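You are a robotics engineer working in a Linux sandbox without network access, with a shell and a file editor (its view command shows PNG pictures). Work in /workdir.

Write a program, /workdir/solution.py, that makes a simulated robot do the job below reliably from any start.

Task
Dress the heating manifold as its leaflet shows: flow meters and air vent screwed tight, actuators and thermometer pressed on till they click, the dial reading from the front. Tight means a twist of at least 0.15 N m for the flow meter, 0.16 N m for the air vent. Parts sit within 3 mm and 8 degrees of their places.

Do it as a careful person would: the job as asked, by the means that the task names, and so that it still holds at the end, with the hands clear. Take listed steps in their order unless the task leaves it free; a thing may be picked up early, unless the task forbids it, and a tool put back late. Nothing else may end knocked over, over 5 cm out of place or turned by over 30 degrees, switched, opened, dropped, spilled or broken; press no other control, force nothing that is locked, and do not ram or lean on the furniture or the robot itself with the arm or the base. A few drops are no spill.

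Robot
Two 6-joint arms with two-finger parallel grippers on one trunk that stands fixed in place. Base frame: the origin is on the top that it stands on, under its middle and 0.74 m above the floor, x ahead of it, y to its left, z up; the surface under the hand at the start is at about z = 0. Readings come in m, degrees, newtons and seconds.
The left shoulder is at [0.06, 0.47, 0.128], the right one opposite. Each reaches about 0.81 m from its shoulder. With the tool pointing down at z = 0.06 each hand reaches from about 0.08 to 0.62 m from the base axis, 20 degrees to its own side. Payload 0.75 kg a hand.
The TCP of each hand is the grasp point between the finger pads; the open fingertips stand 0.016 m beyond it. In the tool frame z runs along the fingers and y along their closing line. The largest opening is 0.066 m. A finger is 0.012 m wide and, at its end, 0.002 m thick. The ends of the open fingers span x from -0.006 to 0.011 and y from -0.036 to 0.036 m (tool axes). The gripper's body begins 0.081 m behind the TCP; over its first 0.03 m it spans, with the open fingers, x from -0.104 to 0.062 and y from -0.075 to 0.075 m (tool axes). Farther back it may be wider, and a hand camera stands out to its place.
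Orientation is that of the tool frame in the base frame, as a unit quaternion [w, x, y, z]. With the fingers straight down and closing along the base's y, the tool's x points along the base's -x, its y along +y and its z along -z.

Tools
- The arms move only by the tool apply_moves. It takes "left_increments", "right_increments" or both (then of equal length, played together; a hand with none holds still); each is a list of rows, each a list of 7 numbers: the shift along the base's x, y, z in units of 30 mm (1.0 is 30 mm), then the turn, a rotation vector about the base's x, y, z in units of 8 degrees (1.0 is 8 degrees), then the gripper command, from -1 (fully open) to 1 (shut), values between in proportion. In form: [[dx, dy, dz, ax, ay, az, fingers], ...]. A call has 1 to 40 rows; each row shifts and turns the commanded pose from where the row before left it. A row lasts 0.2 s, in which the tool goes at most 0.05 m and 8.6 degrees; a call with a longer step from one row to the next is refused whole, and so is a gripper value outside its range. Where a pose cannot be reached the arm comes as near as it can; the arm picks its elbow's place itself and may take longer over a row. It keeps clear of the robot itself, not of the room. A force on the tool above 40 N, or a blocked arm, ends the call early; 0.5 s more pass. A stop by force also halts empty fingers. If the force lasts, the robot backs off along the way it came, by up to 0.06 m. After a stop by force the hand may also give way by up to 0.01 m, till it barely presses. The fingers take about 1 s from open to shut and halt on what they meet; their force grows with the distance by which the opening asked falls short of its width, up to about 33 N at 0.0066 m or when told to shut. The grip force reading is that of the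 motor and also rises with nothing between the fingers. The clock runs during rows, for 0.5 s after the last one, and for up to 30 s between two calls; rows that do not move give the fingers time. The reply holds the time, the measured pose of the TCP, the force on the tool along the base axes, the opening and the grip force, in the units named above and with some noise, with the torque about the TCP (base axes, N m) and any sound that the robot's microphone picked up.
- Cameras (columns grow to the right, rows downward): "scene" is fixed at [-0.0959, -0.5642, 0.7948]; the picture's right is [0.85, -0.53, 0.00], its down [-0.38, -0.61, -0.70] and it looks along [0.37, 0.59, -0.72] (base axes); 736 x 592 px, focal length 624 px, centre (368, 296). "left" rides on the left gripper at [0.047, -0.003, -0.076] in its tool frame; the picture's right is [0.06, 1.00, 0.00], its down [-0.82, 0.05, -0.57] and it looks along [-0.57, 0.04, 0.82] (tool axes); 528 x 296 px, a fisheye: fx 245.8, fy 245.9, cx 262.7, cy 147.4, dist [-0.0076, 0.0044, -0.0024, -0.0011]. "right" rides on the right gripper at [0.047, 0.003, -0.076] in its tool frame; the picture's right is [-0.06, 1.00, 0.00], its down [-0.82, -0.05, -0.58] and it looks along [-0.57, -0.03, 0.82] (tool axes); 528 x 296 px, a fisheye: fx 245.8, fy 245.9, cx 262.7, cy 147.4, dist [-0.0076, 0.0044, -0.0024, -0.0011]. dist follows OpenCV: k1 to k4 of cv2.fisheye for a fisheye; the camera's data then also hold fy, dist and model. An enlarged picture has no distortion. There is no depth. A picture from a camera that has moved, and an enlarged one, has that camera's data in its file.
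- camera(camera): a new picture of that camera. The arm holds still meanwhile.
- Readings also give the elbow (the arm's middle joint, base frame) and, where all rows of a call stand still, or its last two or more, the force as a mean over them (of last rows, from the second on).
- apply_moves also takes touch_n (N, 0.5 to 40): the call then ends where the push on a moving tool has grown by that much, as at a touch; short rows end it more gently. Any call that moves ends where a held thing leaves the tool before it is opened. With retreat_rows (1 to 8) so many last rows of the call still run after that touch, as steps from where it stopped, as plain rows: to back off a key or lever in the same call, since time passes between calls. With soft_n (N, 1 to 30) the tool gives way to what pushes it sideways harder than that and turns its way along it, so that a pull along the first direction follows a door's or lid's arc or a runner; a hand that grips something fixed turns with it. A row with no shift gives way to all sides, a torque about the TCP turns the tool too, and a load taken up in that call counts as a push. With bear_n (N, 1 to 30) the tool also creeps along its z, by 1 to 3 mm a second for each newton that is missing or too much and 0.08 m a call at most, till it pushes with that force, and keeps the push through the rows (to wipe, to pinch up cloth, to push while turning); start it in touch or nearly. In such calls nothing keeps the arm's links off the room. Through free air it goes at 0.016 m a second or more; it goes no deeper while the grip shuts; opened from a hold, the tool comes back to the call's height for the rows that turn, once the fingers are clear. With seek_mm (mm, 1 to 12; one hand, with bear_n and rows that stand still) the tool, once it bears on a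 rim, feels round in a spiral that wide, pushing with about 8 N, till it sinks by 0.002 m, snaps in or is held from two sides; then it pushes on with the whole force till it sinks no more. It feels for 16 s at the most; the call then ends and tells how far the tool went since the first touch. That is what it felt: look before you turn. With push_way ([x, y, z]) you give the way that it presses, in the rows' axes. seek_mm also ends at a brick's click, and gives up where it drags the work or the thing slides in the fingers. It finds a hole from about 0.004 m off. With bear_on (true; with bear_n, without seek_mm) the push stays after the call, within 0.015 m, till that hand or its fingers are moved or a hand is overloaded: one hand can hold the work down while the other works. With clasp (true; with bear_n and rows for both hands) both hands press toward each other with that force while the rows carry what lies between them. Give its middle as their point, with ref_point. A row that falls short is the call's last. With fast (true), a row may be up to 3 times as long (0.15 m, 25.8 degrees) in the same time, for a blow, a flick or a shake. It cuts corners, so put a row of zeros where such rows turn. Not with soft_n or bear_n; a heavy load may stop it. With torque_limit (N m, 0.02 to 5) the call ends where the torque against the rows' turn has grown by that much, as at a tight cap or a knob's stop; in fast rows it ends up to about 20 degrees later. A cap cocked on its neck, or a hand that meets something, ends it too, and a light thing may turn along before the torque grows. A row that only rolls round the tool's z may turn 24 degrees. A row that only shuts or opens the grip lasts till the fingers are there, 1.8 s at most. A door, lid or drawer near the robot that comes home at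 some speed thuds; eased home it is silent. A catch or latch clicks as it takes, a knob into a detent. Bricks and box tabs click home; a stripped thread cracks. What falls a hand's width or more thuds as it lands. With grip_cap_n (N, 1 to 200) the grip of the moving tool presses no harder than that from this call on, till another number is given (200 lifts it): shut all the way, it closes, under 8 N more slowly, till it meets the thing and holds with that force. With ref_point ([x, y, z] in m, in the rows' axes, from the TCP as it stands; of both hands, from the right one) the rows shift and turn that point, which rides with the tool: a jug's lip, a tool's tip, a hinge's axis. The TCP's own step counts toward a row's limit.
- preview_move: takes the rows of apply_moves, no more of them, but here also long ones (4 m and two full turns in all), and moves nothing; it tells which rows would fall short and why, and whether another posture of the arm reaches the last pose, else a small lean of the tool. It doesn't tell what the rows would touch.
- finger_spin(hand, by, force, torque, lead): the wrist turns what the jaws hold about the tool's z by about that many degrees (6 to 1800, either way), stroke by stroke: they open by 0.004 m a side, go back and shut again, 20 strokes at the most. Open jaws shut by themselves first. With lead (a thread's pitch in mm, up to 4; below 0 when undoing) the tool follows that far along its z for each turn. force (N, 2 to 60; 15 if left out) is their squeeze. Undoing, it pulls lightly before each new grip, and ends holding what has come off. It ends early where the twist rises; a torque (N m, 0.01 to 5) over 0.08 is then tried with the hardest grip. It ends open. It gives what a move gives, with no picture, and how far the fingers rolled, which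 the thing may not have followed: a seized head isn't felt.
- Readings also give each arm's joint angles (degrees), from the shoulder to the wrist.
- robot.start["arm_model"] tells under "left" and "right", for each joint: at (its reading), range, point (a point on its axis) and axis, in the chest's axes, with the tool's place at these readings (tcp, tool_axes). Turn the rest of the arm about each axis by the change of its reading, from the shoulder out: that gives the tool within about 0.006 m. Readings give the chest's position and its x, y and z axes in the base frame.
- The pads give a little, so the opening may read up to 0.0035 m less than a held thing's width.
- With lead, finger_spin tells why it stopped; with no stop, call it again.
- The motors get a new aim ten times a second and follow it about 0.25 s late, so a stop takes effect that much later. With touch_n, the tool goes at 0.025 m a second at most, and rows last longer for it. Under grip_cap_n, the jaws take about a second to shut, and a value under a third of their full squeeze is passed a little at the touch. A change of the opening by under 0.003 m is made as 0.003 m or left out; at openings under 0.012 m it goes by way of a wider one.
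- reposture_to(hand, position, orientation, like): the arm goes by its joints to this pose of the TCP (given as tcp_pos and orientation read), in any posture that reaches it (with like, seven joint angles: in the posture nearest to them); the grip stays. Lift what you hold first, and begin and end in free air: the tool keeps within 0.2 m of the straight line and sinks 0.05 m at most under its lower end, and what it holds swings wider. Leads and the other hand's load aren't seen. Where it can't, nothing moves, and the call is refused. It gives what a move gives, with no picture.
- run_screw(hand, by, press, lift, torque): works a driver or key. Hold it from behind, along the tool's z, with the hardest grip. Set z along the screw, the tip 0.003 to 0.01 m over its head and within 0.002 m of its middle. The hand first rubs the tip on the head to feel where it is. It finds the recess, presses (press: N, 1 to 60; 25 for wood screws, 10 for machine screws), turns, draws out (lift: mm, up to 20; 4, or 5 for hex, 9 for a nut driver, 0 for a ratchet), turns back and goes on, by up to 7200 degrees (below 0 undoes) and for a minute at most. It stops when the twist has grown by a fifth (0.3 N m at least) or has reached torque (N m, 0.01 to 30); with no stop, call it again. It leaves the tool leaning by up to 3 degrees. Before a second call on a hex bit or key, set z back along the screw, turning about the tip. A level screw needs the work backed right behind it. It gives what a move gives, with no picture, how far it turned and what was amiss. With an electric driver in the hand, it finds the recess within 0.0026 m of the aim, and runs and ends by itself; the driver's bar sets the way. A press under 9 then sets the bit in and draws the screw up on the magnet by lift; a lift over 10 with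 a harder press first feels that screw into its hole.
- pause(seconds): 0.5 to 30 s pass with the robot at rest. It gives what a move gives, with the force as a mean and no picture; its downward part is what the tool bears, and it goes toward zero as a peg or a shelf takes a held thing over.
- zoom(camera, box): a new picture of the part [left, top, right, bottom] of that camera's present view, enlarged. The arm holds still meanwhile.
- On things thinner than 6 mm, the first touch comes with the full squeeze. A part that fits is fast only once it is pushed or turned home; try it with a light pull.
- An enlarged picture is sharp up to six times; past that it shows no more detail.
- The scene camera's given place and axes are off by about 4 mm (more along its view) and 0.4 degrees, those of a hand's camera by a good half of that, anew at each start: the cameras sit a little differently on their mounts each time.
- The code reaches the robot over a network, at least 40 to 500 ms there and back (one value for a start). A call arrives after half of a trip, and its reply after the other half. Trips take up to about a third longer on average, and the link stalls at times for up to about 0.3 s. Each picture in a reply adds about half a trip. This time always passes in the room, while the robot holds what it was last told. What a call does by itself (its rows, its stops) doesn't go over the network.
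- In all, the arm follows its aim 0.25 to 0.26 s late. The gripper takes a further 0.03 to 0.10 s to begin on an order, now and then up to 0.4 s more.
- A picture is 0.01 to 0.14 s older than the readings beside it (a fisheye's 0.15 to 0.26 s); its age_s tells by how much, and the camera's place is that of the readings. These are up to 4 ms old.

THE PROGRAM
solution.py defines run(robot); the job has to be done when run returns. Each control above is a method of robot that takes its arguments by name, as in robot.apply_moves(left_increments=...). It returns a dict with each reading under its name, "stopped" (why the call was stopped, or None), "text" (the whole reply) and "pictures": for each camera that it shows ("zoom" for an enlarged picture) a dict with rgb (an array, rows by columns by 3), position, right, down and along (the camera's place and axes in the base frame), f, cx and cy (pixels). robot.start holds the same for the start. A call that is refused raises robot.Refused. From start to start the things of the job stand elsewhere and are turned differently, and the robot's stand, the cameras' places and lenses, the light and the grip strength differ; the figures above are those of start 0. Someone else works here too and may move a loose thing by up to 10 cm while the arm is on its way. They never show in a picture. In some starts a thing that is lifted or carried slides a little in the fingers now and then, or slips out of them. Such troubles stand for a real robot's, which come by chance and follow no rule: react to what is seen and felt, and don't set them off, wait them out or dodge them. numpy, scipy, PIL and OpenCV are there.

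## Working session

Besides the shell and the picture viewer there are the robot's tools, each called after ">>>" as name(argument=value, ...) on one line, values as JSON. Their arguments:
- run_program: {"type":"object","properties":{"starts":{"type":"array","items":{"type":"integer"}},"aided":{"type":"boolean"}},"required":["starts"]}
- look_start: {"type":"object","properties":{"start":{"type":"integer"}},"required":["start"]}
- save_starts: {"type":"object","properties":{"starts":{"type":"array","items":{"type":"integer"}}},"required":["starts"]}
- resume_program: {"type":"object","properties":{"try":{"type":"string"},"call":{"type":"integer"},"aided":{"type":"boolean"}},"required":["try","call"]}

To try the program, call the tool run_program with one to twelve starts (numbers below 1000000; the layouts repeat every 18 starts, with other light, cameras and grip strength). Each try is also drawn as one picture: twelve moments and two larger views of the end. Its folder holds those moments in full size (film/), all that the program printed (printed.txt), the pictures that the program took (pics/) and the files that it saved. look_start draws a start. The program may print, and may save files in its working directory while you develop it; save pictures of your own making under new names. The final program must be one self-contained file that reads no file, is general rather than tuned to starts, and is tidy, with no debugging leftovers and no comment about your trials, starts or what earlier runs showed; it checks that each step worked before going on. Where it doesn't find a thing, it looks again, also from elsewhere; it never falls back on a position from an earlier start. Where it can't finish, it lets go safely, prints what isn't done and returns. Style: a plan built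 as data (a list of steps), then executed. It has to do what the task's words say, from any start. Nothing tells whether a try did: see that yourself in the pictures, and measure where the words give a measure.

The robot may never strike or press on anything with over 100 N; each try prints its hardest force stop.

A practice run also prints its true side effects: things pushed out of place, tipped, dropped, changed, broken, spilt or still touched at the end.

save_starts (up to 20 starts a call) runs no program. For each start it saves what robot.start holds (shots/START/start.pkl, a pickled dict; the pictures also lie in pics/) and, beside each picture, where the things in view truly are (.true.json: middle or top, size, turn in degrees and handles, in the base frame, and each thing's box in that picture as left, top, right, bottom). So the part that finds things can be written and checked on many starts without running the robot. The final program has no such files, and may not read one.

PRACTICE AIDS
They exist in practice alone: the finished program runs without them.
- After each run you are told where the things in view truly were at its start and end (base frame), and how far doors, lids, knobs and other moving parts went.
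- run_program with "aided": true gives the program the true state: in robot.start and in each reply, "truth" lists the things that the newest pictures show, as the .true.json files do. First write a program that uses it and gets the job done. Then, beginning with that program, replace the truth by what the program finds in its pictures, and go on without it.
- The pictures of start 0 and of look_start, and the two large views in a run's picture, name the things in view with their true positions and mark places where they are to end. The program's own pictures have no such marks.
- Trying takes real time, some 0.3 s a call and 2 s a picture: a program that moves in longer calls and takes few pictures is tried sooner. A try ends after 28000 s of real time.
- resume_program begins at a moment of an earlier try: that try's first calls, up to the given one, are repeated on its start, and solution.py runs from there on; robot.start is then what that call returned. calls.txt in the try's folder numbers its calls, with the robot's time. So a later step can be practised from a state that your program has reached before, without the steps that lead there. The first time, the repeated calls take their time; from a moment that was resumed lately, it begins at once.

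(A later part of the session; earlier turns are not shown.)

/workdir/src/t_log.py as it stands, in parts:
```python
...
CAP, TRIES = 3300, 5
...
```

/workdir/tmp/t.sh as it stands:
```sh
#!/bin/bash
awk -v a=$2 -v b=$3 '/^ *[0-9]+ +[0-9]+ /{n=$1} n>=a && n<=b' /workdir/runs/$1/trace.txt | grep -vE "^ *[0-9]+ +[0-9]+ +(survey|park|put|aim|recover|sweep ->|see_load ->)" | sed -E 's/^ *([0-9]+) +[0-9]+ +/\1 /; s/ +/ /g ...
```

>>> run_program(starts=[20,21,23,24,25,27,28,30,31,33,34,35], aided=true)

```text
start 20: the program ran to its end; ended at 1573 s after 746 calls; force stops 0; side effects: heat dial is still touched; picture: runs/028_start20/film.png
truly, at the start (base frame, m): heating manifold middle [0.316, 0.041, 0.061], turned -11.0 degrees; adapter ring middle [0.257, 0.284, 0.017], turned -87.0 degrees; adapter ring middle [0.185, 0.365, 0.014], turned -168.0 degrees; adapter ring middle [0.24, 0.221, 0.017], turned 94.0 degrees; actuator middle [0.381, 0.381, 0.03], turned -151.0 degrees; actuator middle [0.385, 0.275, 0.036], turned -90.0 degrees; actuator middle [0.385, 0.2, 0.036], turned -90.0 degrees; flow meter middle [0.395, -0.23, 0.049], turned -90.0 degrees; flow meter middle [0.395, -0.29, 0.049], turned -90.0 degrees; flow meter middle [0.395, -0.35, 0.049], turned -90.0 degrees; air vent middle [0.285, -0.24, 0.046], turned -90.0 degrees; dial thermometer middle [0.285, -0.33, 0.03], turned -90.0 degrees; manifold kit board middle [0.345, -0.005, 0.017], turned -90.0 degrees; manifold leaflet middle [0.637, -0.006, 0.133], turned -91.0 degrees
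truly, at the end (base frame, m): heating manifold middle [0.317, 0.042, 0.061], turned -11.0 degrees; adapter ring middle [0.362, -0.013, 0.1], turned 141.0 degrees; adapter ring middle [0.245, 0.009, 0.1], turned -150.0 degrees; adapter ring middle [0.303, -0.001, 0.1], turned -141.0 degrees; actuator middle [0.244, 0.009, 0.128], turned -117.0 degrees; actuator middle [0.362, -0.013, 0.128], turned -113.0 degrees; actuator middle [0.303, -0.002, 0.128], turned -117.0 degrees; flow meter middle [0.321, 0.092, 0.126], turned -71.0 degrees; flow meter middle [0.38, 0.081, 0.126], turned -113.0 degrees; flow meter middle [0.262, 0.103, 0.126], turned 5.0 degrees; air vent middle [0.442, 0.069, 0.123], turned -99.0 degrees; dial thermometer middle [0.424, -0.024, 0.122], turned -9.0 degrees; manifold kit board middle [0.345, -0.004, 0.017], turned -90.0 degrees; manifold leaflet middle [0.637, -0.006, 0.133], turned -91.0 degrees; wax tin middle [0.23, 0.635, 0.01], turned -90.0 degrees; yellow carton middle [0.265, 0.715, 0.009], turned -84.0 degrees
truly, parts that move: brown mailer right inner wall turns from 90 (shut) to 0 (open) degrees: 0 at the start, 0 to 0 on the way, 0 at the end; brown mailer right lid wing turns from 90 (shut) to 0 (open) degrees: 0 at the start, 0 to 0 on the way, 0 at the end; brown mailer right back ear turns from 90 (shut) to 0 (open) degrees: 0 at the start, 0 to 0 on the way, 0 at the end
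set in the flow meter 1: the flow meter doesn't go in
set in the adapter ring 1: the left arm was stopped: out of reach
set in the actuator 2: the left arm was stopped: stopped in row 5 (left hand): the held thing left the tool; the commanded pose is now the measured one
set in the thermometer: the dial thermometer doesn't go in
set in the thermometer: the dial thermometer doesn't go in
calls 746 sim 1573 s real 3304 s

start 21: the program ran to its end; ended at 1606 s after 671 calls; force stops 0; side effects: heat dial is still touched; picture: runs/028_start21/film.png
truly, at the start (base frame, m): heating manifold middle [0.326, 0.037, 0.061], turned 0.0 degrees; adapter ring middle [0.274, 0.194, 0.017], turned 131.0 degrees; adapter ring middle [0.303, 0.349, 0.017], turned -78.0 degrees; adapter ring middle [0.043, 0.195, 0.008], turned -91.0 degrees; actuator middle [0.389, 0.389, 0.03], turned 92.0 degrees; actuator middle [0.371, 0.267, 0.03], turned 37.0 degrees; actuator middle [0.393, 0.185, 0.03], turned -82.0 degrees; flow meter middle [0.395, -0.23, 0.049], turned -90.0 degrees; flow meter middle [0.395, -0.29, 0.049], turned -90.0 degrees; flow meter middle [0.395, -0.35, 0.049], turned -90.0 degrees; air vent middle [0.285, -0.24, 0.046], turned -90.0 degrees; dial thermometer middle [0.285, -0.33, 0.03], turned -90.0 degrees; manifold kit board middle [0.345, -0.005, 0.017], turned -90.0 degrees; manifold leaflet middle [0.618, 0.048, 0.133], turned -92.0 degrees
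truly, at the end (base frame, m): heating manifold middle [0.326, 0.037, 0.061], turned 0.0 degrees; adapter ring middle [0.321, -0.008, 0.1], turned 11.0 degrees; adapter ring middle [0.381, -0.008, 0.1], turned 133.0 degrees; adapter ring middle [0.262, -0.008, 0.1], turned -61.0 degrees; actuator middle [0.261, -0.008, 0.128], turned -86.0 degrees; actuator middle [0.381, -0.008, 0.128], turned -41.0 degrees; actuator middle [0.321, -0.008, 0.128], turned 72.0 degrees; flow meter middle [0.321, 0.087, 0.126], turned -88.0 degrees; flow meter middle [0.381, 0.087, 0.126], turned 66.0 degrees; flow meter middle [0.261, 0.087, 0.126], turned -42.0 degrees; air vent middle [0.444, 0.087, 0.123], turned 123.0 degrees; dial thermometer middle [0.444, -0.008, 0.124], turned -1.0 degrees; manifold kit board middle [0.345, -0.005, 0.017], turned -90.0 degrees; manifold leaflet middle [0.618, 0.048, 0.133], turned -92.0 degrees; wax tin middle [0.23, 0.635, 0.01], turned -90.0 degrees; yellow carton middle [0.265, 0.715, 0.009], turned -84.0 degrees
truly, parts that move: brown mailer right inner wall turns from 90 (shut) to 0 (open) degrees: 0 at the start, 0 to 0 on the way, 0 at the end; brown mailer right lid wing turns from 90 (shut) to 0 (open) degrees: 0 at the start, 0 to 0 on the way, 0 at the end
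set in the thermometer: the dial thermometer doesn't go in
set in the thermometer: the dial thermometer doesn't go in
calls 671 sim 1606 s real 3302 s

start 23: the program ran to its end; ended at 925 s after 421 calls; force stops 0; side effects: none; picture: runs/028_start23/film.png
truly, at the start (base frame, m): heating manifold middle [0.323, -0.111, 0.061], turned -90.0 degrees; adapter ring middle [0.293, 0.303, 0.017], turned -169.0 degrees; adapter ring middle [0.232, 0.307, 0.017], turned 95.0 degrees; adapter ring middle [0.197, 0.09, 0.017], turned -43.0 degrees; actuator middle [0.37, 0.243, 0.03], turned 85.0 degrees; actuator middle [0.385, 0.168, 0.036], turned -90.0 degrees; actuator middle [0.384, 0.093, 0.036], turned -90.0 degrees; flow meter middle [0.391, -0.337, 0.049], turned -90.0 degrees; flow meter middle [0.39, -0.397, 0.049], turned -90.0 degrees; flow meter middle [0.39, -0.457, 0.049], turned -90.0 degrees; air vent middle [0.281, -0.346, 0.046], turned -90.0 degrees; dial thermometer middle [0.28, -0.436, 0.03], turned -90.0 degrees; manifold kit board middle [0.343, -0.111, 0.017], turned -90.0 degrees; manifold leaflet middle [0.643, -0.094, 0.133], turned -84.0 degrees
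truly, at the end (base frame, m): heating manifold middle [0.322, -0.111, 0.061], turned -91.0 degrees; adapter ring middle [0.278, -0.106, 0.1], turned 131.0 degrees; adapter ring middle [0.276, -0.166, 0.1], turned -55.0 degrees; adapter ring middle [0.277, -0.046, 0.1], turned -27.0 degrees; actuator middle [0.278, -0.046, 0.128], turned -102.0 degrees; actuator middle [0.277, -0.166, 0.128], turned -106.0 degrees; actuator middle [0.277, -0.106, 0.128], turned -106.0 degrees; flow meter middle [0.373, -0.047, 0.126], turned -69.0 degrees; flow meter middle [0.372, -0.167, 0.126], turned -74.0 degrees; flow meter middle [0.372, -0.107, 0.126], turned -75.0 degrees; air vent middle [0.371, -0.23, 0.123], turned -91.0 degrees; dial thermometer middle [0.276, -0.229, 0.109], turned -91.0 degrees; wax tin middle [0.23, 0.535, 0.01], turned -90.0 degrees; yellow carton middle [0.265, 0.615, 0.009], turned -84.0 degrees; brown mailer right lid wing middle [0.276, 0.696, 0.002], turned to 0.0 degrees (shut 90.0, open 0.0); brown mailer right back ear middle [0.188, 0.685, 0.002], turned to 0.0 degrees (shut 90.0, open 0.0)
truly, parts that move: brown mailer right lid wing turns from 90 (shut) to 0 (open) degrees: 0 at the start, 0 to 0 on the way, 0 at the end; brown mailer right back ear turns from 90 (shut) to 0 (open) degrees: 0 at the start, 0 to 0 on the way, 0 at the end; brown mailer right inner wall turns from 90 (shut) to 0 (open) degrees: 0 at the start, 0 to 0 on the way, 0 at the end
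find the manifold: the left arm can't reach [0.3 0.  0.3]
find the manifold: the left arm can't reach [0.3 0.  0.3]
find the manifold: the left arm can't reach [0.3 0.  0.3]
The manifold is dressed.
calls 421 sim 925 s real 2199 s

start 24: the program ran to its end; ended at 1658 s after 641 calls; force stops 0; side effects: heat dial is still touched; picture: runs/028_start24/film.png
truly, at the start (base frame, m): heating manifold middle [0.307, -0.062, 0.061], turned 10.0 degrees; adapter ring middle [0.187, 0.189, 0.014], turned -175.0 degrees; adapter ring middle [0.183, 0.297, 0.013], turned -82.0 degrees; adapter ring middle [0.213, 0.401, 0.017], turned -25.0 degrees; actuator middle [0.385, 0.35, 0.036], turned -90.0 degrees; actuator middle [0.381, 0.288, 0.03], turned -115.0 degrees; actuator middle [0.385, 0.2, 0.036], turned -90.0 degrees; flow meter middle [0.395, -0.23, 0.049], turned -90.0 degrees; flow meter middle [0.395, -0.29, 0.049], turned -90.0 degrees; flow meter middle [0.395, -0.35, 0.049], turned -90.0 degrees; air vent middle [0.285, -0.24, 0.046], turned -90.0 degrees; dial thermometer middle [0.285, -0.33, 0.03], turned -90.0 degrees; manifold kit board middle [0.345, -0.005, 0.017], turned -90.0 degrees; manifold leaflet middle [0.636, -0.062, 0.133], turned -90.0 degrees
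truly, at the end (base frame, m): heating manifold middle [0.307, -0.061, 0.061], turned 10.0 degrees; adapter ring middle [0.251, -0.117, 0.1], turned -61.0 degrees; adapter ring middle [0.31, -0.106, 0.1], turned 31.0 degrees; adapter ring middle [0.369, -0.096, 0.1], turned 16.0 degrees; actuator middle [0.369, -0.096, 0.128], turned 101.0 degrees; actuator middle [0.251, -0.117, 0.128], turned -99.0 degrees; actuator middle [0.31, -0.107, 0.128], turned -94.0 degrees; flow meter middle [0.293, -0.013, 0.126], turned -65.0 degrees; flow meter middle [0.352, -0.003, 0.126], turned -94.0 degrees; flow meter middle [0.234, -0.024, 0.126], turned -35.0 degrees; air vent middle [0.414, 0.009, 0.123], turned -79.0 degrees; dial thermometer middle [0.432, -0.085, 0.135], turned 10.0 degrees; manifold kit board middle [0.345, -0.005, 0.017], turned -90.0 degrees; manifold leaflet middle [0.636, -0.062, 0.133], turned -90.0 degrees; wax tin middle [0.23, 0.635, 0.01], turned -90.0 degrees; yellow carton middle [0.265, 0.715, 0.009], turned -84.0 degrees
truly, parts that move: brown mailer right inner wall turns from 90 (shut) to 0 (open) degrees: 0 at the start, 0 to 0 on the way, 0 at the end; brown mailer right lid wing turns from 90 (shut) to 0 (open) degrees: 0 at the start, 0 to 0 on the way, 0 at the end; brown mailer right wall top turns from 90 (shut) to 0 (open) degrees: 0 at the start, 0 to 0 on the way, 0 at the end
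screw tight the flow meter 2: the left arm was stopped: out of reach
set in the adapter ring 3: the left arm can't reach [ 0.4 -0.1  0.1]
calls 641 sim 1658 s real 3304 s

start 25: the program ran to its end; ended at 213 s after 64 calls; force stops 0; side effects: heat meter1 is still touched; picture: runs/028_start25/film.png
truly, at the start (base frame, m): heating manifold middle [0.335, -0.02, 0.061], turned -103.0 degrees; adapter ring middle [0.07, 0.253, 0.008], turned 125.0 degrees; adapter ring middle [0.24, 0.262, 0.017], turned -167.0 degrees; adapter ring middle [0.232, 0.423, 0.014], turned -163.0 degrees; actuator middle [0.373, 0.388, 0.03], turned 164.0 degrees; actuator middle [0.385, 0.275, 0.036], turned -90.0 degrees; actuator middle [0.385, 0.2, 0.036], turned -90.0 degrees; flow meter middle [0.395, -0.23, 0.049], turned -90.0 degrees; flow meter middle [0.395, -0.29, 0.049], turned -90.0 degrees; flow meter middle [0.395, -0.35, 0.049], turned -90.0 degrees; air vent middle [0.285, -0.24, 0.046], turned -90.0 degrees; dial thermometer middle [0.304, -0.334, 0.03], turned -152.0 degrees; manifold kit board middle [0.345, -0.005, 0.017], turned -90.0 degrees; manifold leaflet middle [0.628, -0.108, 0.133], turned -90.0 degrees
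truly, at the end (base frame, m): heating manifold middle [0.335, -0.02, 0.061], turned -103.0 degrees; adapter ring middle [0.07, 0.253, 0.008], turned 125.0 degrees; adapter ring middle [0.24, 0.262, 0.017], turned -167.0 degrees; adapter ring middle [0.232, 0.423, 0.014], turned -163.0 degrees; actuator middle [0.369, 0.389, 0.03], turned 168.0 degrees; actuator middle [0.385, 0.275, 0.036], turned -90.0 degrees; actuator middle [0.385, 0.2, 0.036], turned -90.0 degrees; flow meter middle [0.395, -0.23, 0.049], turned -90.0 degrees; flow meter middle [0.395, -0.29, 0.075], turned -90.0 degrees; flow meter middle [0.395, -0.35, 0.049], turned -90.0 degrees; air vent middle [0.285, -0.24, 0.046], turned -90.0 degrees; dial thermometer middle [0.304, -0.334, 0.03], turned -152.0 degrees; manifold kit board middle [0.345, -0.005, 0.017], turned -90.0 degrees; manifold leaflet middle [0.628, -0.108, 0.133], turned -90.0 degrees; wax tin middle [0.23, 0.635, 0.01], turned -90.0 degrees; yellow carton middle [0.265, 0.715, 0.009], turned -84.0 degrees
truly, parts that move: brown mailer right inner wall turns from 90 (shut) to 0 (open) degrees: 0 at the start, 0 to 0 on the way, 0 at the end; brown mailer right lid wing turns from 90 (shut) to 0 (open) degrees: 0 at the start, 0 to 0 on the way, 0 at the end
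set in the flow meter 1: the right hand has no clear way to [0.4 0.  0.1]
set in the flow meter 1: the right hand has no clear way to [ 0.4 -0.3  0.1]
set in the flow meter 1: the right hand has no clear way to [ 0.4 -0.7  0.1]
set in the flow meter 1: the right hand has no clear way to [ 0.4 -0.3  0.1]
set in the flow meter 1: the right hand has no clear way to [ 0.4 -0.7  0.1]
FAILED set in the flow meter 1
let go: the right hand has no clear way to [ 0.4 -0.3  0.1]
let go: the right hand has no clear way to [ 0.4 -0.7  0.1]
let go: the right hand has no clear way to [ 0.4 -0.3  0.1]
let go: the right hand has no clear way to [ 0.4 -0.7  0.1]
let go: the right hand has no clear way to [ 0.4 -0.3  0.1]
let go: the right hand has no clear way to [ 0.4 -0.7  0.1]
let go: the right hand has no clear way to [ 0.4 -0.3  0.1]
let go: the right hand has no clear way to [ 0.4 -0.7  0.1]
let go: the right hand has no clear way to [ 0.4 -0.3  0.1]
let go: the right hand has no clear way to [ 0.4 -0.7  0.1]
Not done: set in the flow meter 1; screw tight the flow meter 1; set in the flow meter 2; screw tight the flow meter 2; set in the flow meter 3; screw tight the flow meter 3; set in the air vent; screw tight the air vent; set in the adapter ring 3; set in the adapter ring 2; set in the adapter ring 1; set in the actuator 3; press home the actuator 3; set in the actuator 2; press home the actuator 2; set in the actuator 1; press home the actuator 1; set in the thermometer; press home the thermometer; let go; draw the hands clear
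calls 64 sim 213 s real 606 s

start 27: the program ran to its end; ended at 1018 s after 442 calls; force stops 0; side effects: none; picture: runs/028_start27/film.png
truly, at the start (base frame, m): heating manifold middle [0.31, -0.045, 0.061], turned -171.0 degrees; adapter ring middle [0.253, 0.398, 0.014], turned -23.0 degrees; adapter ring middle [0.229, 0.323, 0.017], turned 8.0 degrees; adapter ring middle [0.255, 0.259, 0.017], turned 45.0 degrees; actuator middle [0.366, 0.324, 0.03], turned 15.0 degrees; actuator middle [0.376, 0.25, 0.036], turned -90.0 degrees; actuator middle [0.376, 0.175, 0.036], turned -90.0 degrees; flow meter middle [0.383, -0.255, 0.049], turned -90.0 degrees; flow meter middle [0.383, -0.315, 0.049], turned -90.0 degrees; flow meter middle [0.382, -0.375, 0.049], turned -90.0 degrees; air vent middle [0.273, -0.264, 0.046], turned -90.0 degrees; dial thermometer middle [0.273, -0.354, 0.03], turned -90.0 degrees; manifold kit board middle [0.334, -0.03, 0.017], turned -90.0 degrees; manifold leaflet middle [0.645, -0.079, 0.133], turned -87.0 degrees
truly, at the end (base frame, m): heating manifold middle [0.31, -0.046, 0.061], turned -172.0 degrees; adapter ring middle [0.25, -0.01, 0.1], turned -120.0 degrees; adapter ring middle [0.309, -0.001, 0.1], turned 60.0 degrees; adapter ring middle [0.368, 0.008, 0.1], turned -38.0 degrees; actuator middle [0.249, -0.01, 0.128], turned -40.0 degrees; actuator middle [0.309, -0.001, 0.128], turned -97.0 degrees; actuator middle [0.368, 0.008, 0.128], turned -98.0 degrees; flow meter middle [0.382, -0.086, 0.126], turned -79.0 degrees; flow meter middle [0.323, -0.095, 0.126], turned -82.0 degrees; flow meter middle [0.263, -0.104, 0.126], turned -32.0 degrees; air vent middle [0.201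, -0.113, 0.123], turned -67.0 degrees; dial thermometer middle [0.187, -0.019, 0.109], turned -172.0 degrees; wax tin middle [0.23, 0.635, 0.01], turned -90.0 degrees; yellow carton middle [0.265, 0.715, 0.009], turned -84.0 degrees; brown mailer right inner wall middle [0.103, 0.709, 0.002], turned to 0.0 degrees (shut 90.0, open 0.0); brown mailer right lid wing middle [0.276, 0.796, 0.002], turned to 0.0 degrees (shut 90.0, open 0.0)
truly, parts that move: brown mailer right inner wall turns from 90 (shut) to 0 (open) degrees: 0 at the start, 0 to 0 on the way, 0 at the end; brown mailer right lid wing turns from 90 (shut) to 0 (open) degrees: 0 at the start, 0 to 0 on the way, 0 at the end; brown mailer right wall top turns from 90 (shut) to 0 (open) degrees: 0 at the start, 0 to 0 on the way, 0 at the end
The manifold is dressed.
calls 442 sim 1018 s real 2391 s

start 28: the program ran to its end; ended at 1447 s after 555 calls; force stops 0; side effects: none; picture: runs/028_start28/film.png
truly, at the start (base frame, m): heating manifold middle [0.326, -0.118, 0.061], turned -90.0 degrees; adapter ring middle [0.202, 0.027, 0.017], turned 9.0 degrees; adapter ring middle [0.2, 0.254, 0.017], turned 159.0 degrees; adapter ring middle [0.298, 0.234, 0.017], turned 46.0 degrees; actuator middle [0.404, 0.265, 0.03], turned -76.0 degrees; actuator middle [0.403, 0.146, 0.03], turned -3.0 degrees; actuator middle [0.387, 0.087, 0.036], turned -90.0 degrees; flow meter middle [0.395, -0.343, 0.049], turned -90.0 degrees; flow meter middle [0.395, -0.403, 0.049], turned -90.0 degrees; flow meter middle [0.395, -0.463, 0.049], turned -90.0 degrees; air vent middle [0.285, -0.353, 0.046], turned -90.0 degrees; dial thermometer middle [0.285, -0.443, 0.03],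 turned -90.0 degrees; manifold kit board middle [0.346, -0.118, 0.017], turned -90.0 degrees; manifold leaflet middle [0.636, -0.132, 0.133], turned -96.0 degrees
truly, at the end (base frame, m): heating manifold middle [0.326, -0.118, 0.061], turned -90.0 degrees; adapter ring middle [0.28, -0.113, 0.1], turned 40.0 degrees; adapter ring middle [0.28, -0.173, 0.1], turned -67.0 degrees; adapter ring middle [0.281, -0.053, 0.1], turned -164.0 degrees; actuator middle [0.281, -0.113, 0.128], turned 10.0 degrees; actuator middle [0.281, -0.053, 0.128], turned 48.0 degrees; actuator middle [0.28, -0.173, 0.128], turned -61.0 degrees; flow meter middle [0.376, -0.114, 0.126], turned -60.0 degrees; flow meter middle [0.376, -0.054, 0.126], turned -87.0 degrees; flow meter middle [0.375, -0.174, 0.126], turned -75.0 degrees; air vent middle [0.375, -0.237, 0.123], turned -91.0 degrees; dial thermometer middle [0.28, -0.236, 0.109], turned -90.0 degrees; wax tin middle [0.23, 0.535, 0.01], turned -90.0 degrees; yellow carton middle [0.265, 0.615, 0.009], turned -84.0 degrees; brown mailer right lid wing middle [0.276, 0.696, 0.002], turned to 0.0 degrees (shut 90.0, open 0.0); mailer leaflet middle [0.52, 0.789, 0.133], turned -83.0 degrees
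truly, parts that move: brown mailer right lid wing turns from 90 (shut) to 0 (open) degrees: 0 at the start, 0 to 0 on the way, 0 at the end; brown mailer lid turns from 90 (shut) to 0 (open) degrees: -0 at the start, -0 to -0 on the way, -0 at the end; brown mailer right inner wall turns from 90 (shut) to 0 (open) degrees: 0 at the start, 0 to 0 on the way, 0 at the end; brown mailer tuck flap turns from 90 (shut) to 0 (open) degrees: -0 at the start, -0 to -0 on the way, -0 at the end
set in the adapter ring 1: there is no adapter ring that a hand can take
The manifold is dressed.
calls 555 sim 1447 s real 2968 s

start 30: the program ran to its end; ended at 1367 s after 567 calls; force stops 0; side effects: none; picture: runs/028_start30/film.png
truly, at the start (base frame, m): heating manifold middle [0.325, -0.005, 0.061], turned -90.0 degrees; adapter ring middle [0.146, 0.065, 0.008], turned 144.0 degrees; adapter ring middle [0.216, 0.421, 0.015], turned 7.0 degrees; adapter ring middle [0.182, 0.256, 0.013], turned 152.0 degrees; actuator middle [0.386, 0.374, 0.03], turned -134.0 degrees; actuator middle [0.385, 0.275, 0.036], turned -90.0 degrees; actuator middle [0.385, 0.2, 0.036], turned -90.0 degrees; flow meter middle [0.395, -0.23, 0.049], turned -90.0 degrees; flow meter middle [0.395, -0.29, 0.049], turned -90.0 degrees; flow meter middle [0.395, -0.35, 0.049], turned -90.0 degrees; air vent middle [0.285, -0.24, 0.046], turned -90.0 degrees; dial thermometer middle [0.285, -0.33, 0.03], turned -90.0 degrees; manifold kit board middle [0.345, -0.005, 0.017], turned -90.0 degrees; manifold leaflet middle [0.642, 0.059, 0.133], turned -97.0 degrees
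truly, at the end (base frame, m): heating manifold middle [0.324, -0.005, 0.061], turned -90.0 degrees; adapter ring middle [0.279, -0.06, 0.1], turned -168.0 degrees; adapter ring middle [0.279, 0.06, 0.1], turned 177.0 degrees; adapter ring middle [0.279, 0.0, 0.1], turned -132.0 degrees; actuator middle [0.279, 0.06, 0.128], turned 132.0 degrees; actuator middle [0.279, 0.0, 0.128], turned -120.0 degrees; actuator middle [0.279, -0.06, 0.128], turned -121.0 degrees; flow meter middle [0.374, 0.0, 0.126], turned -75.0 degrees; flow meter middle [0.374, 0.06, 0.126], turned -127.0 degrees; flow meter middle [0.374, -0.06, 0.126], turned -55.0 degrees; air vent middle [0.374, -0.123, 0.123], turned -85.0 degrees; dial thermometer middle [0.279, -0.123, 0.109], turned -90.0 degrees; wax tin middle [0.23, 0.635, 0.01], turned -90.0 degrees; yellow carton middle [0.265, 0.715, 0.009], turned -84.0 degrees; brown mailer right inner wall middle [0.103, 0.709, 0.002], turned to 0.0 degrees (shut 90.0, open 0.0); brown mailer right lid wing middle [0.276, 0.796, 0.002], turned to 0.0 degrees (shut 90.0, open 0.0)
truly, parts that move: brown mailer right inner wall turns from 90 (shut) to 0 (open) degrees: 0 at the start, 0 to 0 on the way, 0 at the end; brown mailer right lid wing turns from 90 (shut) to 0 (open) degrees: 0 at the start, 0 to 0 on the way, 0 at the end; brown mailer right back ear turns from 90 (shut) to 0 (open) degrees: 0 at the start, 0 to 0 on the way, 0 at the end
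set in the adapter ring 1: the left arm was stopped: out of reach
set in the adapter ring 1: the left arm was stopped: out of reach
set in the actuator 1: the left arm was stopped: stopped in row 7 (left hand): the held thing left the tool; the commanded pose is now the measured one
set in the thermometer: the dial thermometer doesn't go in
The manifold is dressed.
calls 567 sim 1367 s real 2874 s

start 31: the program ran to its end; ended at 1287 s after 514 calls; force stops 0; side effects: none; picture: runs/028_start31/film.png
truly, at the start (base frame, m): heating manifold middle [0.331, -0.023, 0.061], turned -178.0 degrees; adapter ring middle [0.113, 0.194, 0.008], turned 178.0 degrees; adapter ring middle [0.191, 0.13, 0.015], turned 108.0 degrees; adapter ring middle [0.253, 0.292, 0.017], turned 147.0 degrees; actuator middle [0.376, 0.363, 0.03], turned 97.0 degrees; actuator middle [0.376, 0.295, 0.03], turned -99.0 degrees; actuator middle [0.395, 0.189, 0.03], turned -95.0 degrees; flow meter middle [0.395, -0.23, 0.049], turned -90.0 degrees; flow meter middle [0.395, -0.29, 0.049], turned -90.0 degrees; flow meter middle [0.395, -0.35, 0.049], turned -90.0 degrees; air vent middle [0.285, -0.24, 0.046], turned -90.0 degrees; dial thermometer middle [0.285, -0.33, 0.03], turned -90.0 degrees; manifold kit board middle [0.345, -0.005, 0.017], turned -90.0 degrees; manifold leaflet middle [0.651, 0.026, 0.133], turned -93.0 degrees
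truly, at the end (base frame, m): heating manifold middle [0.331, -0.023, 0.061], turned -178.0 degrees; adapter ring middle [0.334, 0.022, 0.1], turned -135.0 degrees; adapter ring middle [0.275, 0.02, 0.1], turned 128.0 degrees; adapter ring middle [0.394, 0.024, 0.1], turned 44.0 degrees; actuator middle [0.274, 0.02, 0.128], turned -85.0 degrees; actuator middle [0.394, 0.024, 0.128], turned -100.0 degrees; actuator middle [0.334, 0.022, 0.128], turned 105.0 degrees; flow meter middle [0.338, -0.073, 0.126], turned -69.0 degrees; flow meter middle [0.398, -0.071, 0.126], turned -39.0 degrees; flow meter middle [0.278, -0.075, 0.126], turned -55.0 degrees; air vent middle [0.215, -0.077, 0.123], turned -58.0 degrees; dial thermometer middle [0.211, 0.017, 0.109], turned -178.0 degrees; wax tin middle [0.23, 0.635, 0.01], turned -90.0 degrees; yellow carton middle [0.265, 0.715, 0.009], turned -84.0 degrees; brown mailer right lid wing middle [0.276, 0.796, 0.002], turned to 0.0 degrees (shut 90.0, open 0.0); brown mailer right inner wall middle [0.103, 0.709, 0.002], turned to 0.0 degrees (shut 90.0, open 0.0)
truly, parts that move: brown mailer right inner wall turns from 90 (shut) to 0 (open) degrees: 0 at the start, 0 to 0 on the way, 0 at the end; brown mailer right lid wing turns from 90 (shut) to 0 (open) degrees: 0 at the start, 0 to 0 on the way, 0 at the end
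The manifold is dressed.
calls 514 sim 1287 s real 2798 s

start 33: the program ran to its end; ended at 1170 s after 485 calls; force stops 0; side effects: none; picture: runs/028_start33/film.png
truly, at the start (base frame, m): heating manifold middle [0.311, -0.016, 0.061], turned -91.0 degrees; adapter ring middle [0.171, 0.353, 0.012], turned 23.0 degrees; adapter ring middle [0.291, 0.309, 0.017], turned -61.0 degrees; adapter ring middle [0.174, 0.204, 0.013], turned -31.0 degrees; actuator middle [0.398, 0.363, 0.03], turned 123.0 degrees; actuator middle [0.376, 0.263, 0.036], turned -91.0 degrees; actuator middle [0.375, 0.188, 0.036], turned -91.0 degrees; flow meter middle [0.376, -0.242, 0.049], turned -91.0 degrees; flow meter middle [0.375, -0.302, 0.049], turned -91.0 degrees; flow meter middle [0.374, -0.362, 0.049], turned -91.0 degrees; air vent middle [0.266, -0.25, 0.046], turned -91.0 degrees; dial thermometer middle [0.245, -0.351, 0.03], turned -139.0 degrees; manifold kit board middle [0.331, -0.016, 0.017], turned -91.0 degrees; manifold leaflet middle [0.621, 0.089, 0.133], turned -85.0 degrees
truly, at the end (base frame, m): heating manifold middle [0.311, -0.016, 0.061], turned -91.0 degrees; adapter ring middle [0.267, 0.05, 0.1], turned -8.0 degrees; adapter ring middle [0.264, -0.069, 0.1], turned -74.0 degrees; adapter ring middle [0.266, -0.009, 0.1], turned 49.0 degrees; actuator middle [0.267, 0.05, 0.128], turned -116.0 degrees; actuator middle [0.265, -0.07, 0.128], turned -122.0 degrees; actuator middle [0.266, -0.01, 0.128], turned -78.0 degrees; flow meter middle [0.361, -0.012, 0.126], turned -77.0 degrees; flow meter middle [0.362, 0.048, 0.126], turned -118.0 degrees; flow meter middle [0.36, -0.072, 0.126], turned -75.0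 degrees; air vent middle [0.358, -0.135, 0.123], turned -93.0 degrees; dial thermometer middle [0.263, -0.133, 0.109], turned -92.0 degrees; wax tin middle [0.23, 0.635, 0.01], turned -90.0 degrees; yellow carton middle [0.265, 0.715, 0.009], turned -84.0 degrees; brown mailer right lid wing middle [0.276, 0.796, 0.002], turned to 0.0 degrees (shut 90.0, open 0.0)
truly, parts that move: brown mailer right lid wing turns from 90 (shut) to 0 (open) degrees: 0 at the start, 0 to 0 on the way, 0 at the end; brown mailer right inner wall turns from 90 (shut) to 0 (open) degrees: 0 at the start, 0 to 0 on the way, 0 at the end
set in the adapter ring 1: the left arm was stopped: out of reach
The manifold is dressed.
calls 485 sim 1169 s real 2590 s

start 34: the program ran to its end; ended at 1636 s after 637 calls; force stops 0; side effects: heat dial is still touched; picture: runs/028_start34/film.png
truly, at the start (base frame, m): heating manifold middle [0.317, -0.045, 0.061], turned 10.0 degrees; adapter ring middle [0.247, 0.192, 0.017], turned -7.0 degrees; adapter ring middle [0.246, 0.107, 0.017], turned 166.0 degrees; adapter ring middle [0.179, 0.121, 0.012], turned 62.0 degrees; actuator middle [0.385, 0.35, 0.036], turned -90.0 degrees; actuator middle [0.365, 0.237, 0.03], turned -166.0 degrees; actuator middle [0.364, 0.116, 0.03], turned -152.0 degrees; flow meter middle [0.395, -0.23, 0.049], turned -90.0 degrees; flow meter middle [0.395, -0.29, 0.049], turned -90.0 degrees; flow meter middle [0.395, -0.35, 0.049], turned -90.0 degrees; air vent middle [0.285, -0.24, 0.046], turned -90.0 degrees; dial thermometer middle [0.285, -0.311, 0.03], turned -134.0 degrees; manifold kit board middle [0.345, -0.005, 0.017], turned -90.0 degrees; manifold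 leaflet middle [0.654, 0.006, 0.133], turned -89.0 degrees
truly, at the end (base frame, m): heating manifold middle [0.317, -0.045, 0.061], turned 10.0 degrees; adapter ring middle [0.379, -0.08, 0.1], turned -177.0 degrees; adapter ring middle [0.32, -0.091, 0.1], turned 116.0 degrees; adapter ring middle [0.261, -0.1, 0.1], turned 160.0 degrees; actuator middle [0.379, -0.08, 0.128], turned 52.0 degrees; actuator middle [0.261, -0.101, 0.128], turned -170.0 degrees; actuator middle [0.32, -0.091, 0.128], turned -25.0 degrees; flow meter middle [0.304, 0.003, 0.126], turned -100.0 degrees; flow meter middle [0.363, 0.013, 0.126], turned -93.0 degrees; flow meter middle [0.245, -0.007, 0.126], turned -32.0 degrees; air vent middle [0.425, 0.024, 0.123], turned -96.0 degrees; dial thermometer middle [0.441, -0.069, 0.114], turned -123.0 degrees; manifold kit board middle [0.345, -0.005, 0.017], turned -90.0 degrees; manifold leaflet middle [0.654, 0.006, 0.133], turned -89.0 degrees; wax tin middle [0.23, 0.635, 0.01], turned -90.0 degrees; yellow carton middle [0.265, 0.715, 0.009], turned -84.0 degrees
truly, parts that move: brown mailer right inner wall turns from 90 (shut) to 0 (open) degrees: 0 at the start, 0 to 0 on the way, 0 at the end; brown mailer right outer wall turns from 90 (shut) to 0 (open) degrees: -0 at the start, -0 to -0 on the way, -0 at the end
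set in the thermometer: the dial thermometer doesn't go in
calls 637 sim 1635 s real 3301 s

start 35: the program ran to its end; ended at 1292 s after 532 calls; force stops 0; side effects: none; picture: runs/028_start35/film.png
truly, at the start (base frame, m): heating manifold middle [0.325, -0.005, 0.061], turned -90.0 degrees; adapter ring middle [0.066, 0.311, 0.008], turned -78.0 degrees; adapter ring middle [0.239, 0.411, 0.017], turned 97.0 degrees; adapter ring middle [0.191, 0.113, 0.015], turned -27.0 degrees; actuator middle [0.393, 0.404, 0.03], turned -172.0 degrees; actuator middle [0.395, 0.306, 0.03], turned -82.0 degrees; actuator middle [0.375, 0.213, 0.03], turned 140.0 degrees; flow meter middle [0.395, -0.23, 0.049], turned -90.0 degrees; flow meter middle [0.395, -0.29, 0.049], turned -90.0 degrees; flow meter middle [0.395, -0.35, 0.049], turned -90.0 degrees; air vent middle [0.285, -0.24, 0.046], turned -90.0 degrees; dial thermometer middle [0.267, -0.321, 0.03], turned -132.0 degrees; manifold kit board middle [0.345, -0.005, 0.017], turned -90.0 degrees; manifold leaflet middle [0.639, 0.077, 0.133], turned -91.0 degrees
truly, at the end (base frame, m): heating manifold middle [0.325, -0.005, 0.061], turned -90.0 degrees; adapter ring middle [0.28, 0.061, 0.1], turned -122.0 degrees; adapter ring middle [0.28, -0.059, 0.1], turned 38.0 degrees; adapter ring middle [0.28, 0.001, 0.1], turned 93.0 degrees; actuator middle [0.28, -0.06, 0.128], turned -56.0 degrees; actuator middle [0.28, 0.0, 0.128], turned -78.0 degrees; actuator middle [0.28, 0.06, 0.128], turned 7.0 degrees; flow meter middle [0.375, 0.0, 0.126], turned -75.0 degrees; flow meter middle [0.375, -0.06, 0.126], turned -73.0 degrees; flow meter middle [0.375, 0.06, 0.126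], turned -72.0 degrees; air vent middle [0.375, -0.123, 0.123], turned -82.0 degrees; dial thermometer middle [0.28, -0.123, 0.109], turned -92.0 degrees; wax tin middle [0.23, 0.635, 0.01], turned -90.0 degrees
truly, parts that move: brown mailer right lid wing turns from 90 (shut) to 0 (open) degrees: 0 at the start, 0 to 0 on the way, 0 at the end
The manifold is dressed.
calls 532 sim 1292 s real 2839 s
```

```bash
cd /workdir
cd tmp; grep -n "===== set in the thermometer" ../runs/028_start2[014]/trace.txt ../runs/028_start34/trace.txt; awk '/===== set in the thermometer/{f=1} f' ../runs/028_start21/trace.txt | sed -E 's/^ *([0-9]+) +[0-9]+ +/\1 /; s/ +/ /g; s/\[ /[/g' | cut -c1-150 | head -75
```

```text
../runs/028_start20/trace.txt:519: 544   1213 ===== set in the thermometer
../runs/028_start21/trace.txt:475: 463   1192 ===== set in the thermometer
../runs/028_start24/trace.txt:528: 579   1527 ===== set in the thermometer
../runs/028_start34/trace.txt:508: 520   1396 ===== set in the thermometer
463 ===== set in the thermometer
463 inspect (<dial thermometer [287. -323.8 47.7] tilt 1 sup 1.00 ev 189 err [1.9 6.4 6.5] truetilt 0 dyaw 0.6>)
463 park 
467 observe -> 
 <dial thermometer [288.2 -326.1 44.2] tilt 1 sup 0.99 ev 243 err [3.4 4. 3. ] truetilt 0 dyaw 0.5>
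467 plan_move -> right lean 24 to [445.6 -2.8 93. ]/0 port
467 take (right, <dial thermometer [288.2 -326.1 44.2] tilt 1 sup 0.99 ev 243 err [3.4 4. 3. ] truetilt 0 dyaw 0.5>, [-0.8 -0.2 39.1]/156)
470 fit <dial thermometer [288. -324.4 43.2] tilt 1 sup 0.98 ev 227 err [2.9 5.6 1.9] truetilt 0 dyaw 0.4> moved [-0.2 1.7 -1. ]
473 shut_on -> 39.1 [287.2 -324.4 53.6]/156
474 put 
475 aim 
476 fit <dial thermometer [444.9 -4.2 164.9] tilt 1 sup 0.96 ev 306 err [1.1 4.9 0.7] truetilt 2 dyaw 0.6> moved [1. -0.8 -0.8]
476 see_load -> held [14.9 -0.3 36.3] axis [-22.8 0.4 -52.6]
476 learn -> sup 0.84 n 208 err [0.6 4.7 0. ] 0.2
478 fit <dial thermometer [443.3 -3.4 156.5] tilt 1 sup 0.96 ev 288 err [0.3 5.7 1.2] truetilt 2 dyaw -0.1> moved [-0.2 -0. 0.1]
478 see_load -> held [15. -0.2 36.1] axis [-22.8 0.2 -52.6]
478 learn -> sup 0.84 n 204 err [0. 4.7 0. ] 0.1
480 sink -> True off [0.6 -0.5 -0.9] F [14.2 19.5 6.9]
482 sink -> False off [0.4 -0.4 4.6] F [-0.9 0.2 6.9]
486 sink -> True off [0.4 -0.5 -0.3] F [5.7 8.7 7.9]
488 sink -> False off [0.5 -0.2 4.7] F [5.7 8.3 12.7]
492 sink -> True off [0.6 -0.6 -3.6] F [9. 12.9 6.8]
494 sink -> False off [0.5 -0.6 4.9] F [-6.7 -9. 2.8]
494 lower -> False
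495 aim 
496 fit <dial thermometer [443.8 -4.6 152. ] tilt 1 sup 0.96 ev 298 err [1. 5.4 -0.2] truetilt 1 dyaw 0.2> moved [0.4 0. -0.2]
496 see_load -> held [14.4 -0.4 36.6] axis [-22. 0.4 -52.9]
496 learn -> sup 0.80 n 200 err [-0.2 4.7 0. ] 0.1
500 sink -> True off [0.7 -0.8 -4.2] F [9. 12.3 6. ]
502 sink -> False off [1. -0.9 4.9] F [-1.5 -1.7 6.5]
506 sink -> True off [0.6 -0.9 -0. ] F [2.2 4.8 4.8]
508 sink -> False off [0.7 -0.8 5.4] F [-13.1 -19.8 -1.9]
512 sink -> True off [0.7 -0.9 0.2] F [4.3 5.2 7.3]
514 sink -> False off [0.5 -0.9 5.7] F [-12.6 -19.1 -1.6]
514 lower -> False
515 aim 
516 fit <dial thermometer [444.1 -4.6 153.6] tilt 1 sup 0.92 ev 305 err [1.3 4.6 0.4] truetilt 2 dyaw 0.4> moved [-0.1 0. 0.1]
516 see_load -> held [14. -0.1 36.7] axis [-21. -0. -53.3]
516 learn -> sup 0.81 n 196 err [-0.3 4.6 0. ] 0.1
520 sink -> True off [0.7 -0.3 1.5] F [1.6 2.3 6. ]
522 sink -> False off [0.5 -0.3 5.6] F [-0.3 0.2 6.4]
527 sink -> True off [0.1 -0.8 1.3] F [-12. -17.9 -4.7]
529 sink -> False off [0. -0.4 5.6] F [-9.8 -16.1 1. ]
531 sink -> True off [-0.4 -1.2 1.3] F [15.4 22.9 3.6]
533 sink -> False off [-0.1 -0.4 6. ] F [-8.7 -12.9 3.3]
533 lower -> False
534 SETBACK in put the dial thermometer doesn't go in
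534 recover 
535 put_back 
535 put 
536 aim 
537 fit <dial thermometer [288. -323.7 76.9] tilt 2 sup 0.94 ev 311 err [3. 4. 0.6] truetilt 1 dyaw 0.7> moved [0. -0.1 -0.3]
537 see_load -> held [13.3 0. 37.3] axis [-19.7 -0.3 -53.8]
539 sink -> True off [-0. -0. -0.7] F [1.2 1.2 4.8]
540 sink -> True off [-0.1 -0.5 -0.9] F [1.4 2.1 5.3]
540 lower -> True
543 inspect (<dial thermometer [287.8 -324.9 42.2] tilt 0 sup 1.00 ev inf err [2.7 3.1 -34. ] truetilt 1 dyaw -0.1>)
546 observe -> 
 <dial thermometer [287.2 -324.6 44.3] tilt 0 sup 0.99 ev 267 err [2.1 4.4 3. ] truetilt 0 dyaw 0.1>
546 plan_move -> right lean 40 to [443.9 -3.2 93. ]/0 port
546 take (right, <dial thermometer [287.2 -324.6 44.3] tilt 0 sup 0.99 ev 267 err [2.1 4.4 3. ] truetilt 0 dyaw 0.1>, [1. -3.6 38.7]/140)
549 fit <dial thermometer [288.1 -324.7 42.7] tilt 1 sup 0.86 ev 341 err [3.2 4.3 1.4] truetilt 0 dyaw 0.4> moved [0.9 -0.1 -1.6]
553 shut_on -> 39.1 [284.8 -325.3 52.4]/140
554 put 
555 aim 
556 fit <dial thermometer [444.4 -3.2 165.1] tilt 2 sup 0.76 ev 247 err [-0.2 7. -1.2] truetilt 2 dyaw 0.9> moved [-0.8 1.9 -0.4]
556 see_load -> held [20.3 -0.4 32.8] axis [-36.6 0.6 -44.1]
556 learn -> sup 0.80 n 244 err [-0.1 4.6 0. ] 0.2
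558 fit <dial thermometer [445.7 -5. 152.3] tilt 2 sup 0.75 ev 95 err [0.6 6.2 0.1] truetilt 1 dyaw -3.3> moved [0.5 -0.9 0.4]
558 see_load -> held [20.2 -0.7 32.3] axis [-35.3 0.7 -45.1]
558 learn -> sup 0.84 n 195 err [0.2 4.2 0. ] 0.3
562 sink -> True off [-1. 1.8 0.8] F [6. 6. 6.3]
564 sink -> False off [-0.5 1.8 4.6] F [-17.4 -12.5 -0.1]
568 sink -> True off [-0.8 1.8 -0.6] F [9.9 7.8 7.2]
570 sink -> False off [-0.3 1.6 3.7] F [-13.3 -11.3 0.5]
```

```bash
cd /workdir/tmp; cat mv.py; OMP_NUM_THREADS=1 python3 mv.py 028_start21 477 494 therm 2>&1 | cut -c1-200; echo; awk '/===== set in the thermometer/{f=1} f' ../runs/028_start27/trace.txt | sed -E 's/^ *([0-9]+) +[0-9]+ +/\1 /; s/ +/ /g; s/\[ /[/g' | grep -E "sink|push|!!|plan" | cut -c1-150 | head; for s in 20 24 34 30; do echo $s; awk '/===== set in the thermometer/{f=1} f' ../runs/028_start$s/trace.txt | sed -E 's/^ *([0-9]+) +[0-9]+ +/\1 /; s/ +/ /g; s/\[ /[/g' | grep -E "sink|push|!!|plan|SETB|enter" | cut -c1-110 | head -12; done
```

```text
from L import *
def show(d,a,b,k):
    R=Run(d); print(d)
    for i in range(a,b+1):
        e=R.log[i]; arm='left' if e['state']['left']['tool'][2,3]<e['state']['right']['tool'][2,3] else 'right'; T=e['state'][arm]['tool'][:3,3]
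        ts=sorted([t for t in R.truth(i) if k in t['name']],key=lambda t:np.linalg.norm(t['centre']-T))[:1]
        print(' ',i,e['call'][:4],len(e['kw'].get(arm+'_increments',[])),T*1000,'w%.0f'%(e['state'][arm]['width']*1000),*[f"{(np.array(t['centre'])*1000).astype(int)} t{t['tilt']}" for t in ts],'F',np.round(e['r'].get(arm+'_wrist_force',[0])).astype(int),'snap' if 'snap' in e['r']['text'] else '', 'thud' if 'thud' in e['r']['text'] else '')
if __name__=='__main__': show(sys.argv[1],int(sys.argv[2]),int(sys.argv[3]),sys.argv[4])
028_start21
  477 appl 5 [442.7  -3.5 167.6] w39 [443  -9 145] t2 F [-3 -5  2]  
  478 zoom 0 [442.7  -3.5 167.6] w39 [443  -9 144] t2 F [0]  
  479 appl 6 [442.8  -3.4 155.9] w39 [443  -8 133] t1 F [1 1 4]  
  480 appl 7 [443.8  -3.6 144.4] w39 [444  -9 122] t1 F [14 20  7]  
  481 appl 7 [443.4  -3.6 137. ] w39 [444  -9 114] t1 F [ 7 10 13]  
  482 appl 4 [443.5  -3.5 136.9] w39 [444  -9 114] t1 F [-1  0  7]  
  483 appl 7 [443.2  -4.9 154.4] w39 [443 -10 131] t1 F [-13 -20  -6]  
  484 appl 3 [443.1  -4.8 155.1] w39 [443 -10 132] t1 F [-13 -20  -7]  
  485 appl 3 [443.1  -4.7 155.2] w39 [443 -10 132] t1 F [-12 -20  -6]  
  486 appl 6 [443.6  -3.6 144.9] w39 [444  -9 122] t1 F [6 9 8]  
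  487 appl 7 [443.6  -3.3 137. ] w39 [444  -9 114] t1 F [ 6 11 14]  
  488 appl 4 [443.6  -3.3 137. ] w39 [444  -9 114] t1 F [ 6  8 13]  
  489 appl 7 [442.6  -4.2 152.2] w39 [442  -9 130] t1 F [-12 -17  -7]  
  490 appl 3 [442.5  -4.3 153. ] w39 [442  -9 130] t1 F [-12 -18  -7]  
  491 appl 3 [442.5  -4.2 153.2] w39 [442  -9 130] t1 F [-11 -16  -6]  
  492 appl 6 [443.8  -3.8 141.7] w39 [444  -9 119] t1 F [ 9 13  7]  
  493 appl 6 [443.5  -3.7 137.2] w39 [444  -9 114] t2 F [ 8 12 14]  
  494 appl 5 [443.6  -3.7 137.2] w39 [444  -9 114] t2 F [-7 -9  3]  

418 plan_move -> right lean 0 to [187.8 -20.9 93. ]/0 port
429 sink -> True off [-0.2 -0.2 -0.4] F [0.1 1.1 6.5]
431 sink -> False off [-1.1 1. 2.7] F [0.8 6.6 10.8]
434 sink -> True off [-0.1 -0.4 -0.2] F [-0.1 -0.1 5.3]
435 sink -> True off [-1.1 0.9 2.3] F [1.2 6.5 13.3]
436 !! heard: snap
436 push_home -> True off [-1.4 1.4 -3.3] F [-0.5 -2.1 11.3]
20
548 plan_move -> right lean 8 to [418.3 -27.4 93. ]/0 port
566 sink -> True off [0.5 0.2 1.9] F [-2.6 -3.4 -1. ]
568 sink -> False off [0.8 0.1 4.9] F [1.8 3.4 15.4]
573 sink -> False off [1. 0.6 4.3] F [1.8 1.4 9.3]
577 sink -> True off [1. 0.3 2.1] F [7.7 10.7 0.8]
579 sink -> False off [1. 0. 5.1] F [-6.2 -9.4 8.4]
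586 sink -> False off [0.7 1.6 5.9] F [13.7 20.2 7.7]
591 sink -> True off [0.2 0.1 1.3] F [2.3 2.3 6. ]
593 sink -> False off [0.2 0. 6. ] F [-5.7 -7.4 8.4]
598 sink -> True off [0.4 0.2 1.5] F [-6. -9.3 4.9]
600 sink -> False off [0.5 -0.1 5.5] F [1.5 1.2 13.5]
607 sink -> False off [0.6 1.3 4.8] F [8.3 12.5 2.8]
24
583 plan_move -> right lean 0 to [434.2 -85.2 93. ]/0 port
601 sink -> True off [0.1 0.5 -0.1] F [-6.6 -5.5 2.3]
603 sink -> False off [0.4 0.8 4. ] F [1.9 2.9 10.8]
608 sink -> True off [0.4 0.8 -1.5] F [7. 7.7 7.1]
610 sink -> False off [0.2 0.7 3.8] F [-6.5 -4.8 6.2]
614 sink -> True off [0.5 0.1 0.1] F [19.6 20.1 5.6]
616 sink -> False off [0.7 0.6 3.9] F [1.5 1.8 10.2]
623 sink -> True off [0.7 0.3 0.4] F [-8.6 -9.4 0.7]
625 sink -> False off [0.5 -0. 3.9] F [-14.4 -14. 2.8]
629 sink -> True off [0.6 -0.3 0.9] F [20.4 20.7 4. ]
631 sink -> False off [0.3 0.1 4.2] F [-6.9 -8.6 4.5]
636 sink -> True off [0.6 0.1 0.5] F [0.7 0.2 5.4]
34
524 plan_move -> right lean 32 to [438.6 -76.8 93. ]/0 port
538 sink -> True off [1.8 0.1 0.9] F [5.6 6.3 5.7]
540 sink -> False off [1.9 0.2 3.9] F [6.5 8.4 10.4]
544 sink -> True off [1.6 0.1 -0.4] F [4.5 4.4 6.2]
546 sink -> False off [1.5 0.2 4. ] F [3.8 6.9 12.1]
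549 sink -> True off [1.2 0. 0.4] F [1.3 1.7 5.5]
551 sink -> False off [1.2 0.1 5. ] F [3.4 6.5 12.3]
557 sink -> False off [2. -0.1 2.6] F [-0.4 -2.5 2.9]
560 sink -> True off [2.1 -0.1 2.5] F [3.4 3.3 4.6]
562 sink -> False off [2.1 -0. 5.5] F [-2.4 -4. 4.6]
566 sink -> True off [0.8 -0.4 0.8] F [1.3 1. 4.5]
568 sink -> False off [1. -0.3 5.3] F [-4.9 -5.8 6.1]
30
465 plan_move -> right lean 0 to [282.1 -124.6 93. ]/0 port
478 sink -> True off [0.3 -0.4 -0.4] F [0.4 1. 5.9]
480 sink -> False off [0.5 -0.3 2.8] F [0. 0. 11.5]
482 sink -> True off [0.3 -0.7 0.5] F [-3.2 -3.9 4.4]
484 sink -> False off [0.3 -0.5 3.7] F [0.5 0. 10.7]
488 sink -> True off [0.3 -0.6 -1.1] F [-3.8 -6.3 1.4]
490 sink -> False off [0.3 -0.5 3.7] F [-4.9 -8.3 7.4]
495 sink -> True off [0.4 -0.8 -0.4] F [1.7 4.1 6.6]
497 sink -> False off [0.4 -0.6 3.8] F [-4.1 -6.9 6.8]
499 sink -> True off [0.3 -0.5 -0.3] F [-0.2 -0.1 4.9]
501 sink -> False off [0.6 -0.4 3.3] F [1.6 1.4 12.7]
503 sink -> True off [0.4 -0.7 -0.4] F [-1.5 -2.1 5.1]
```

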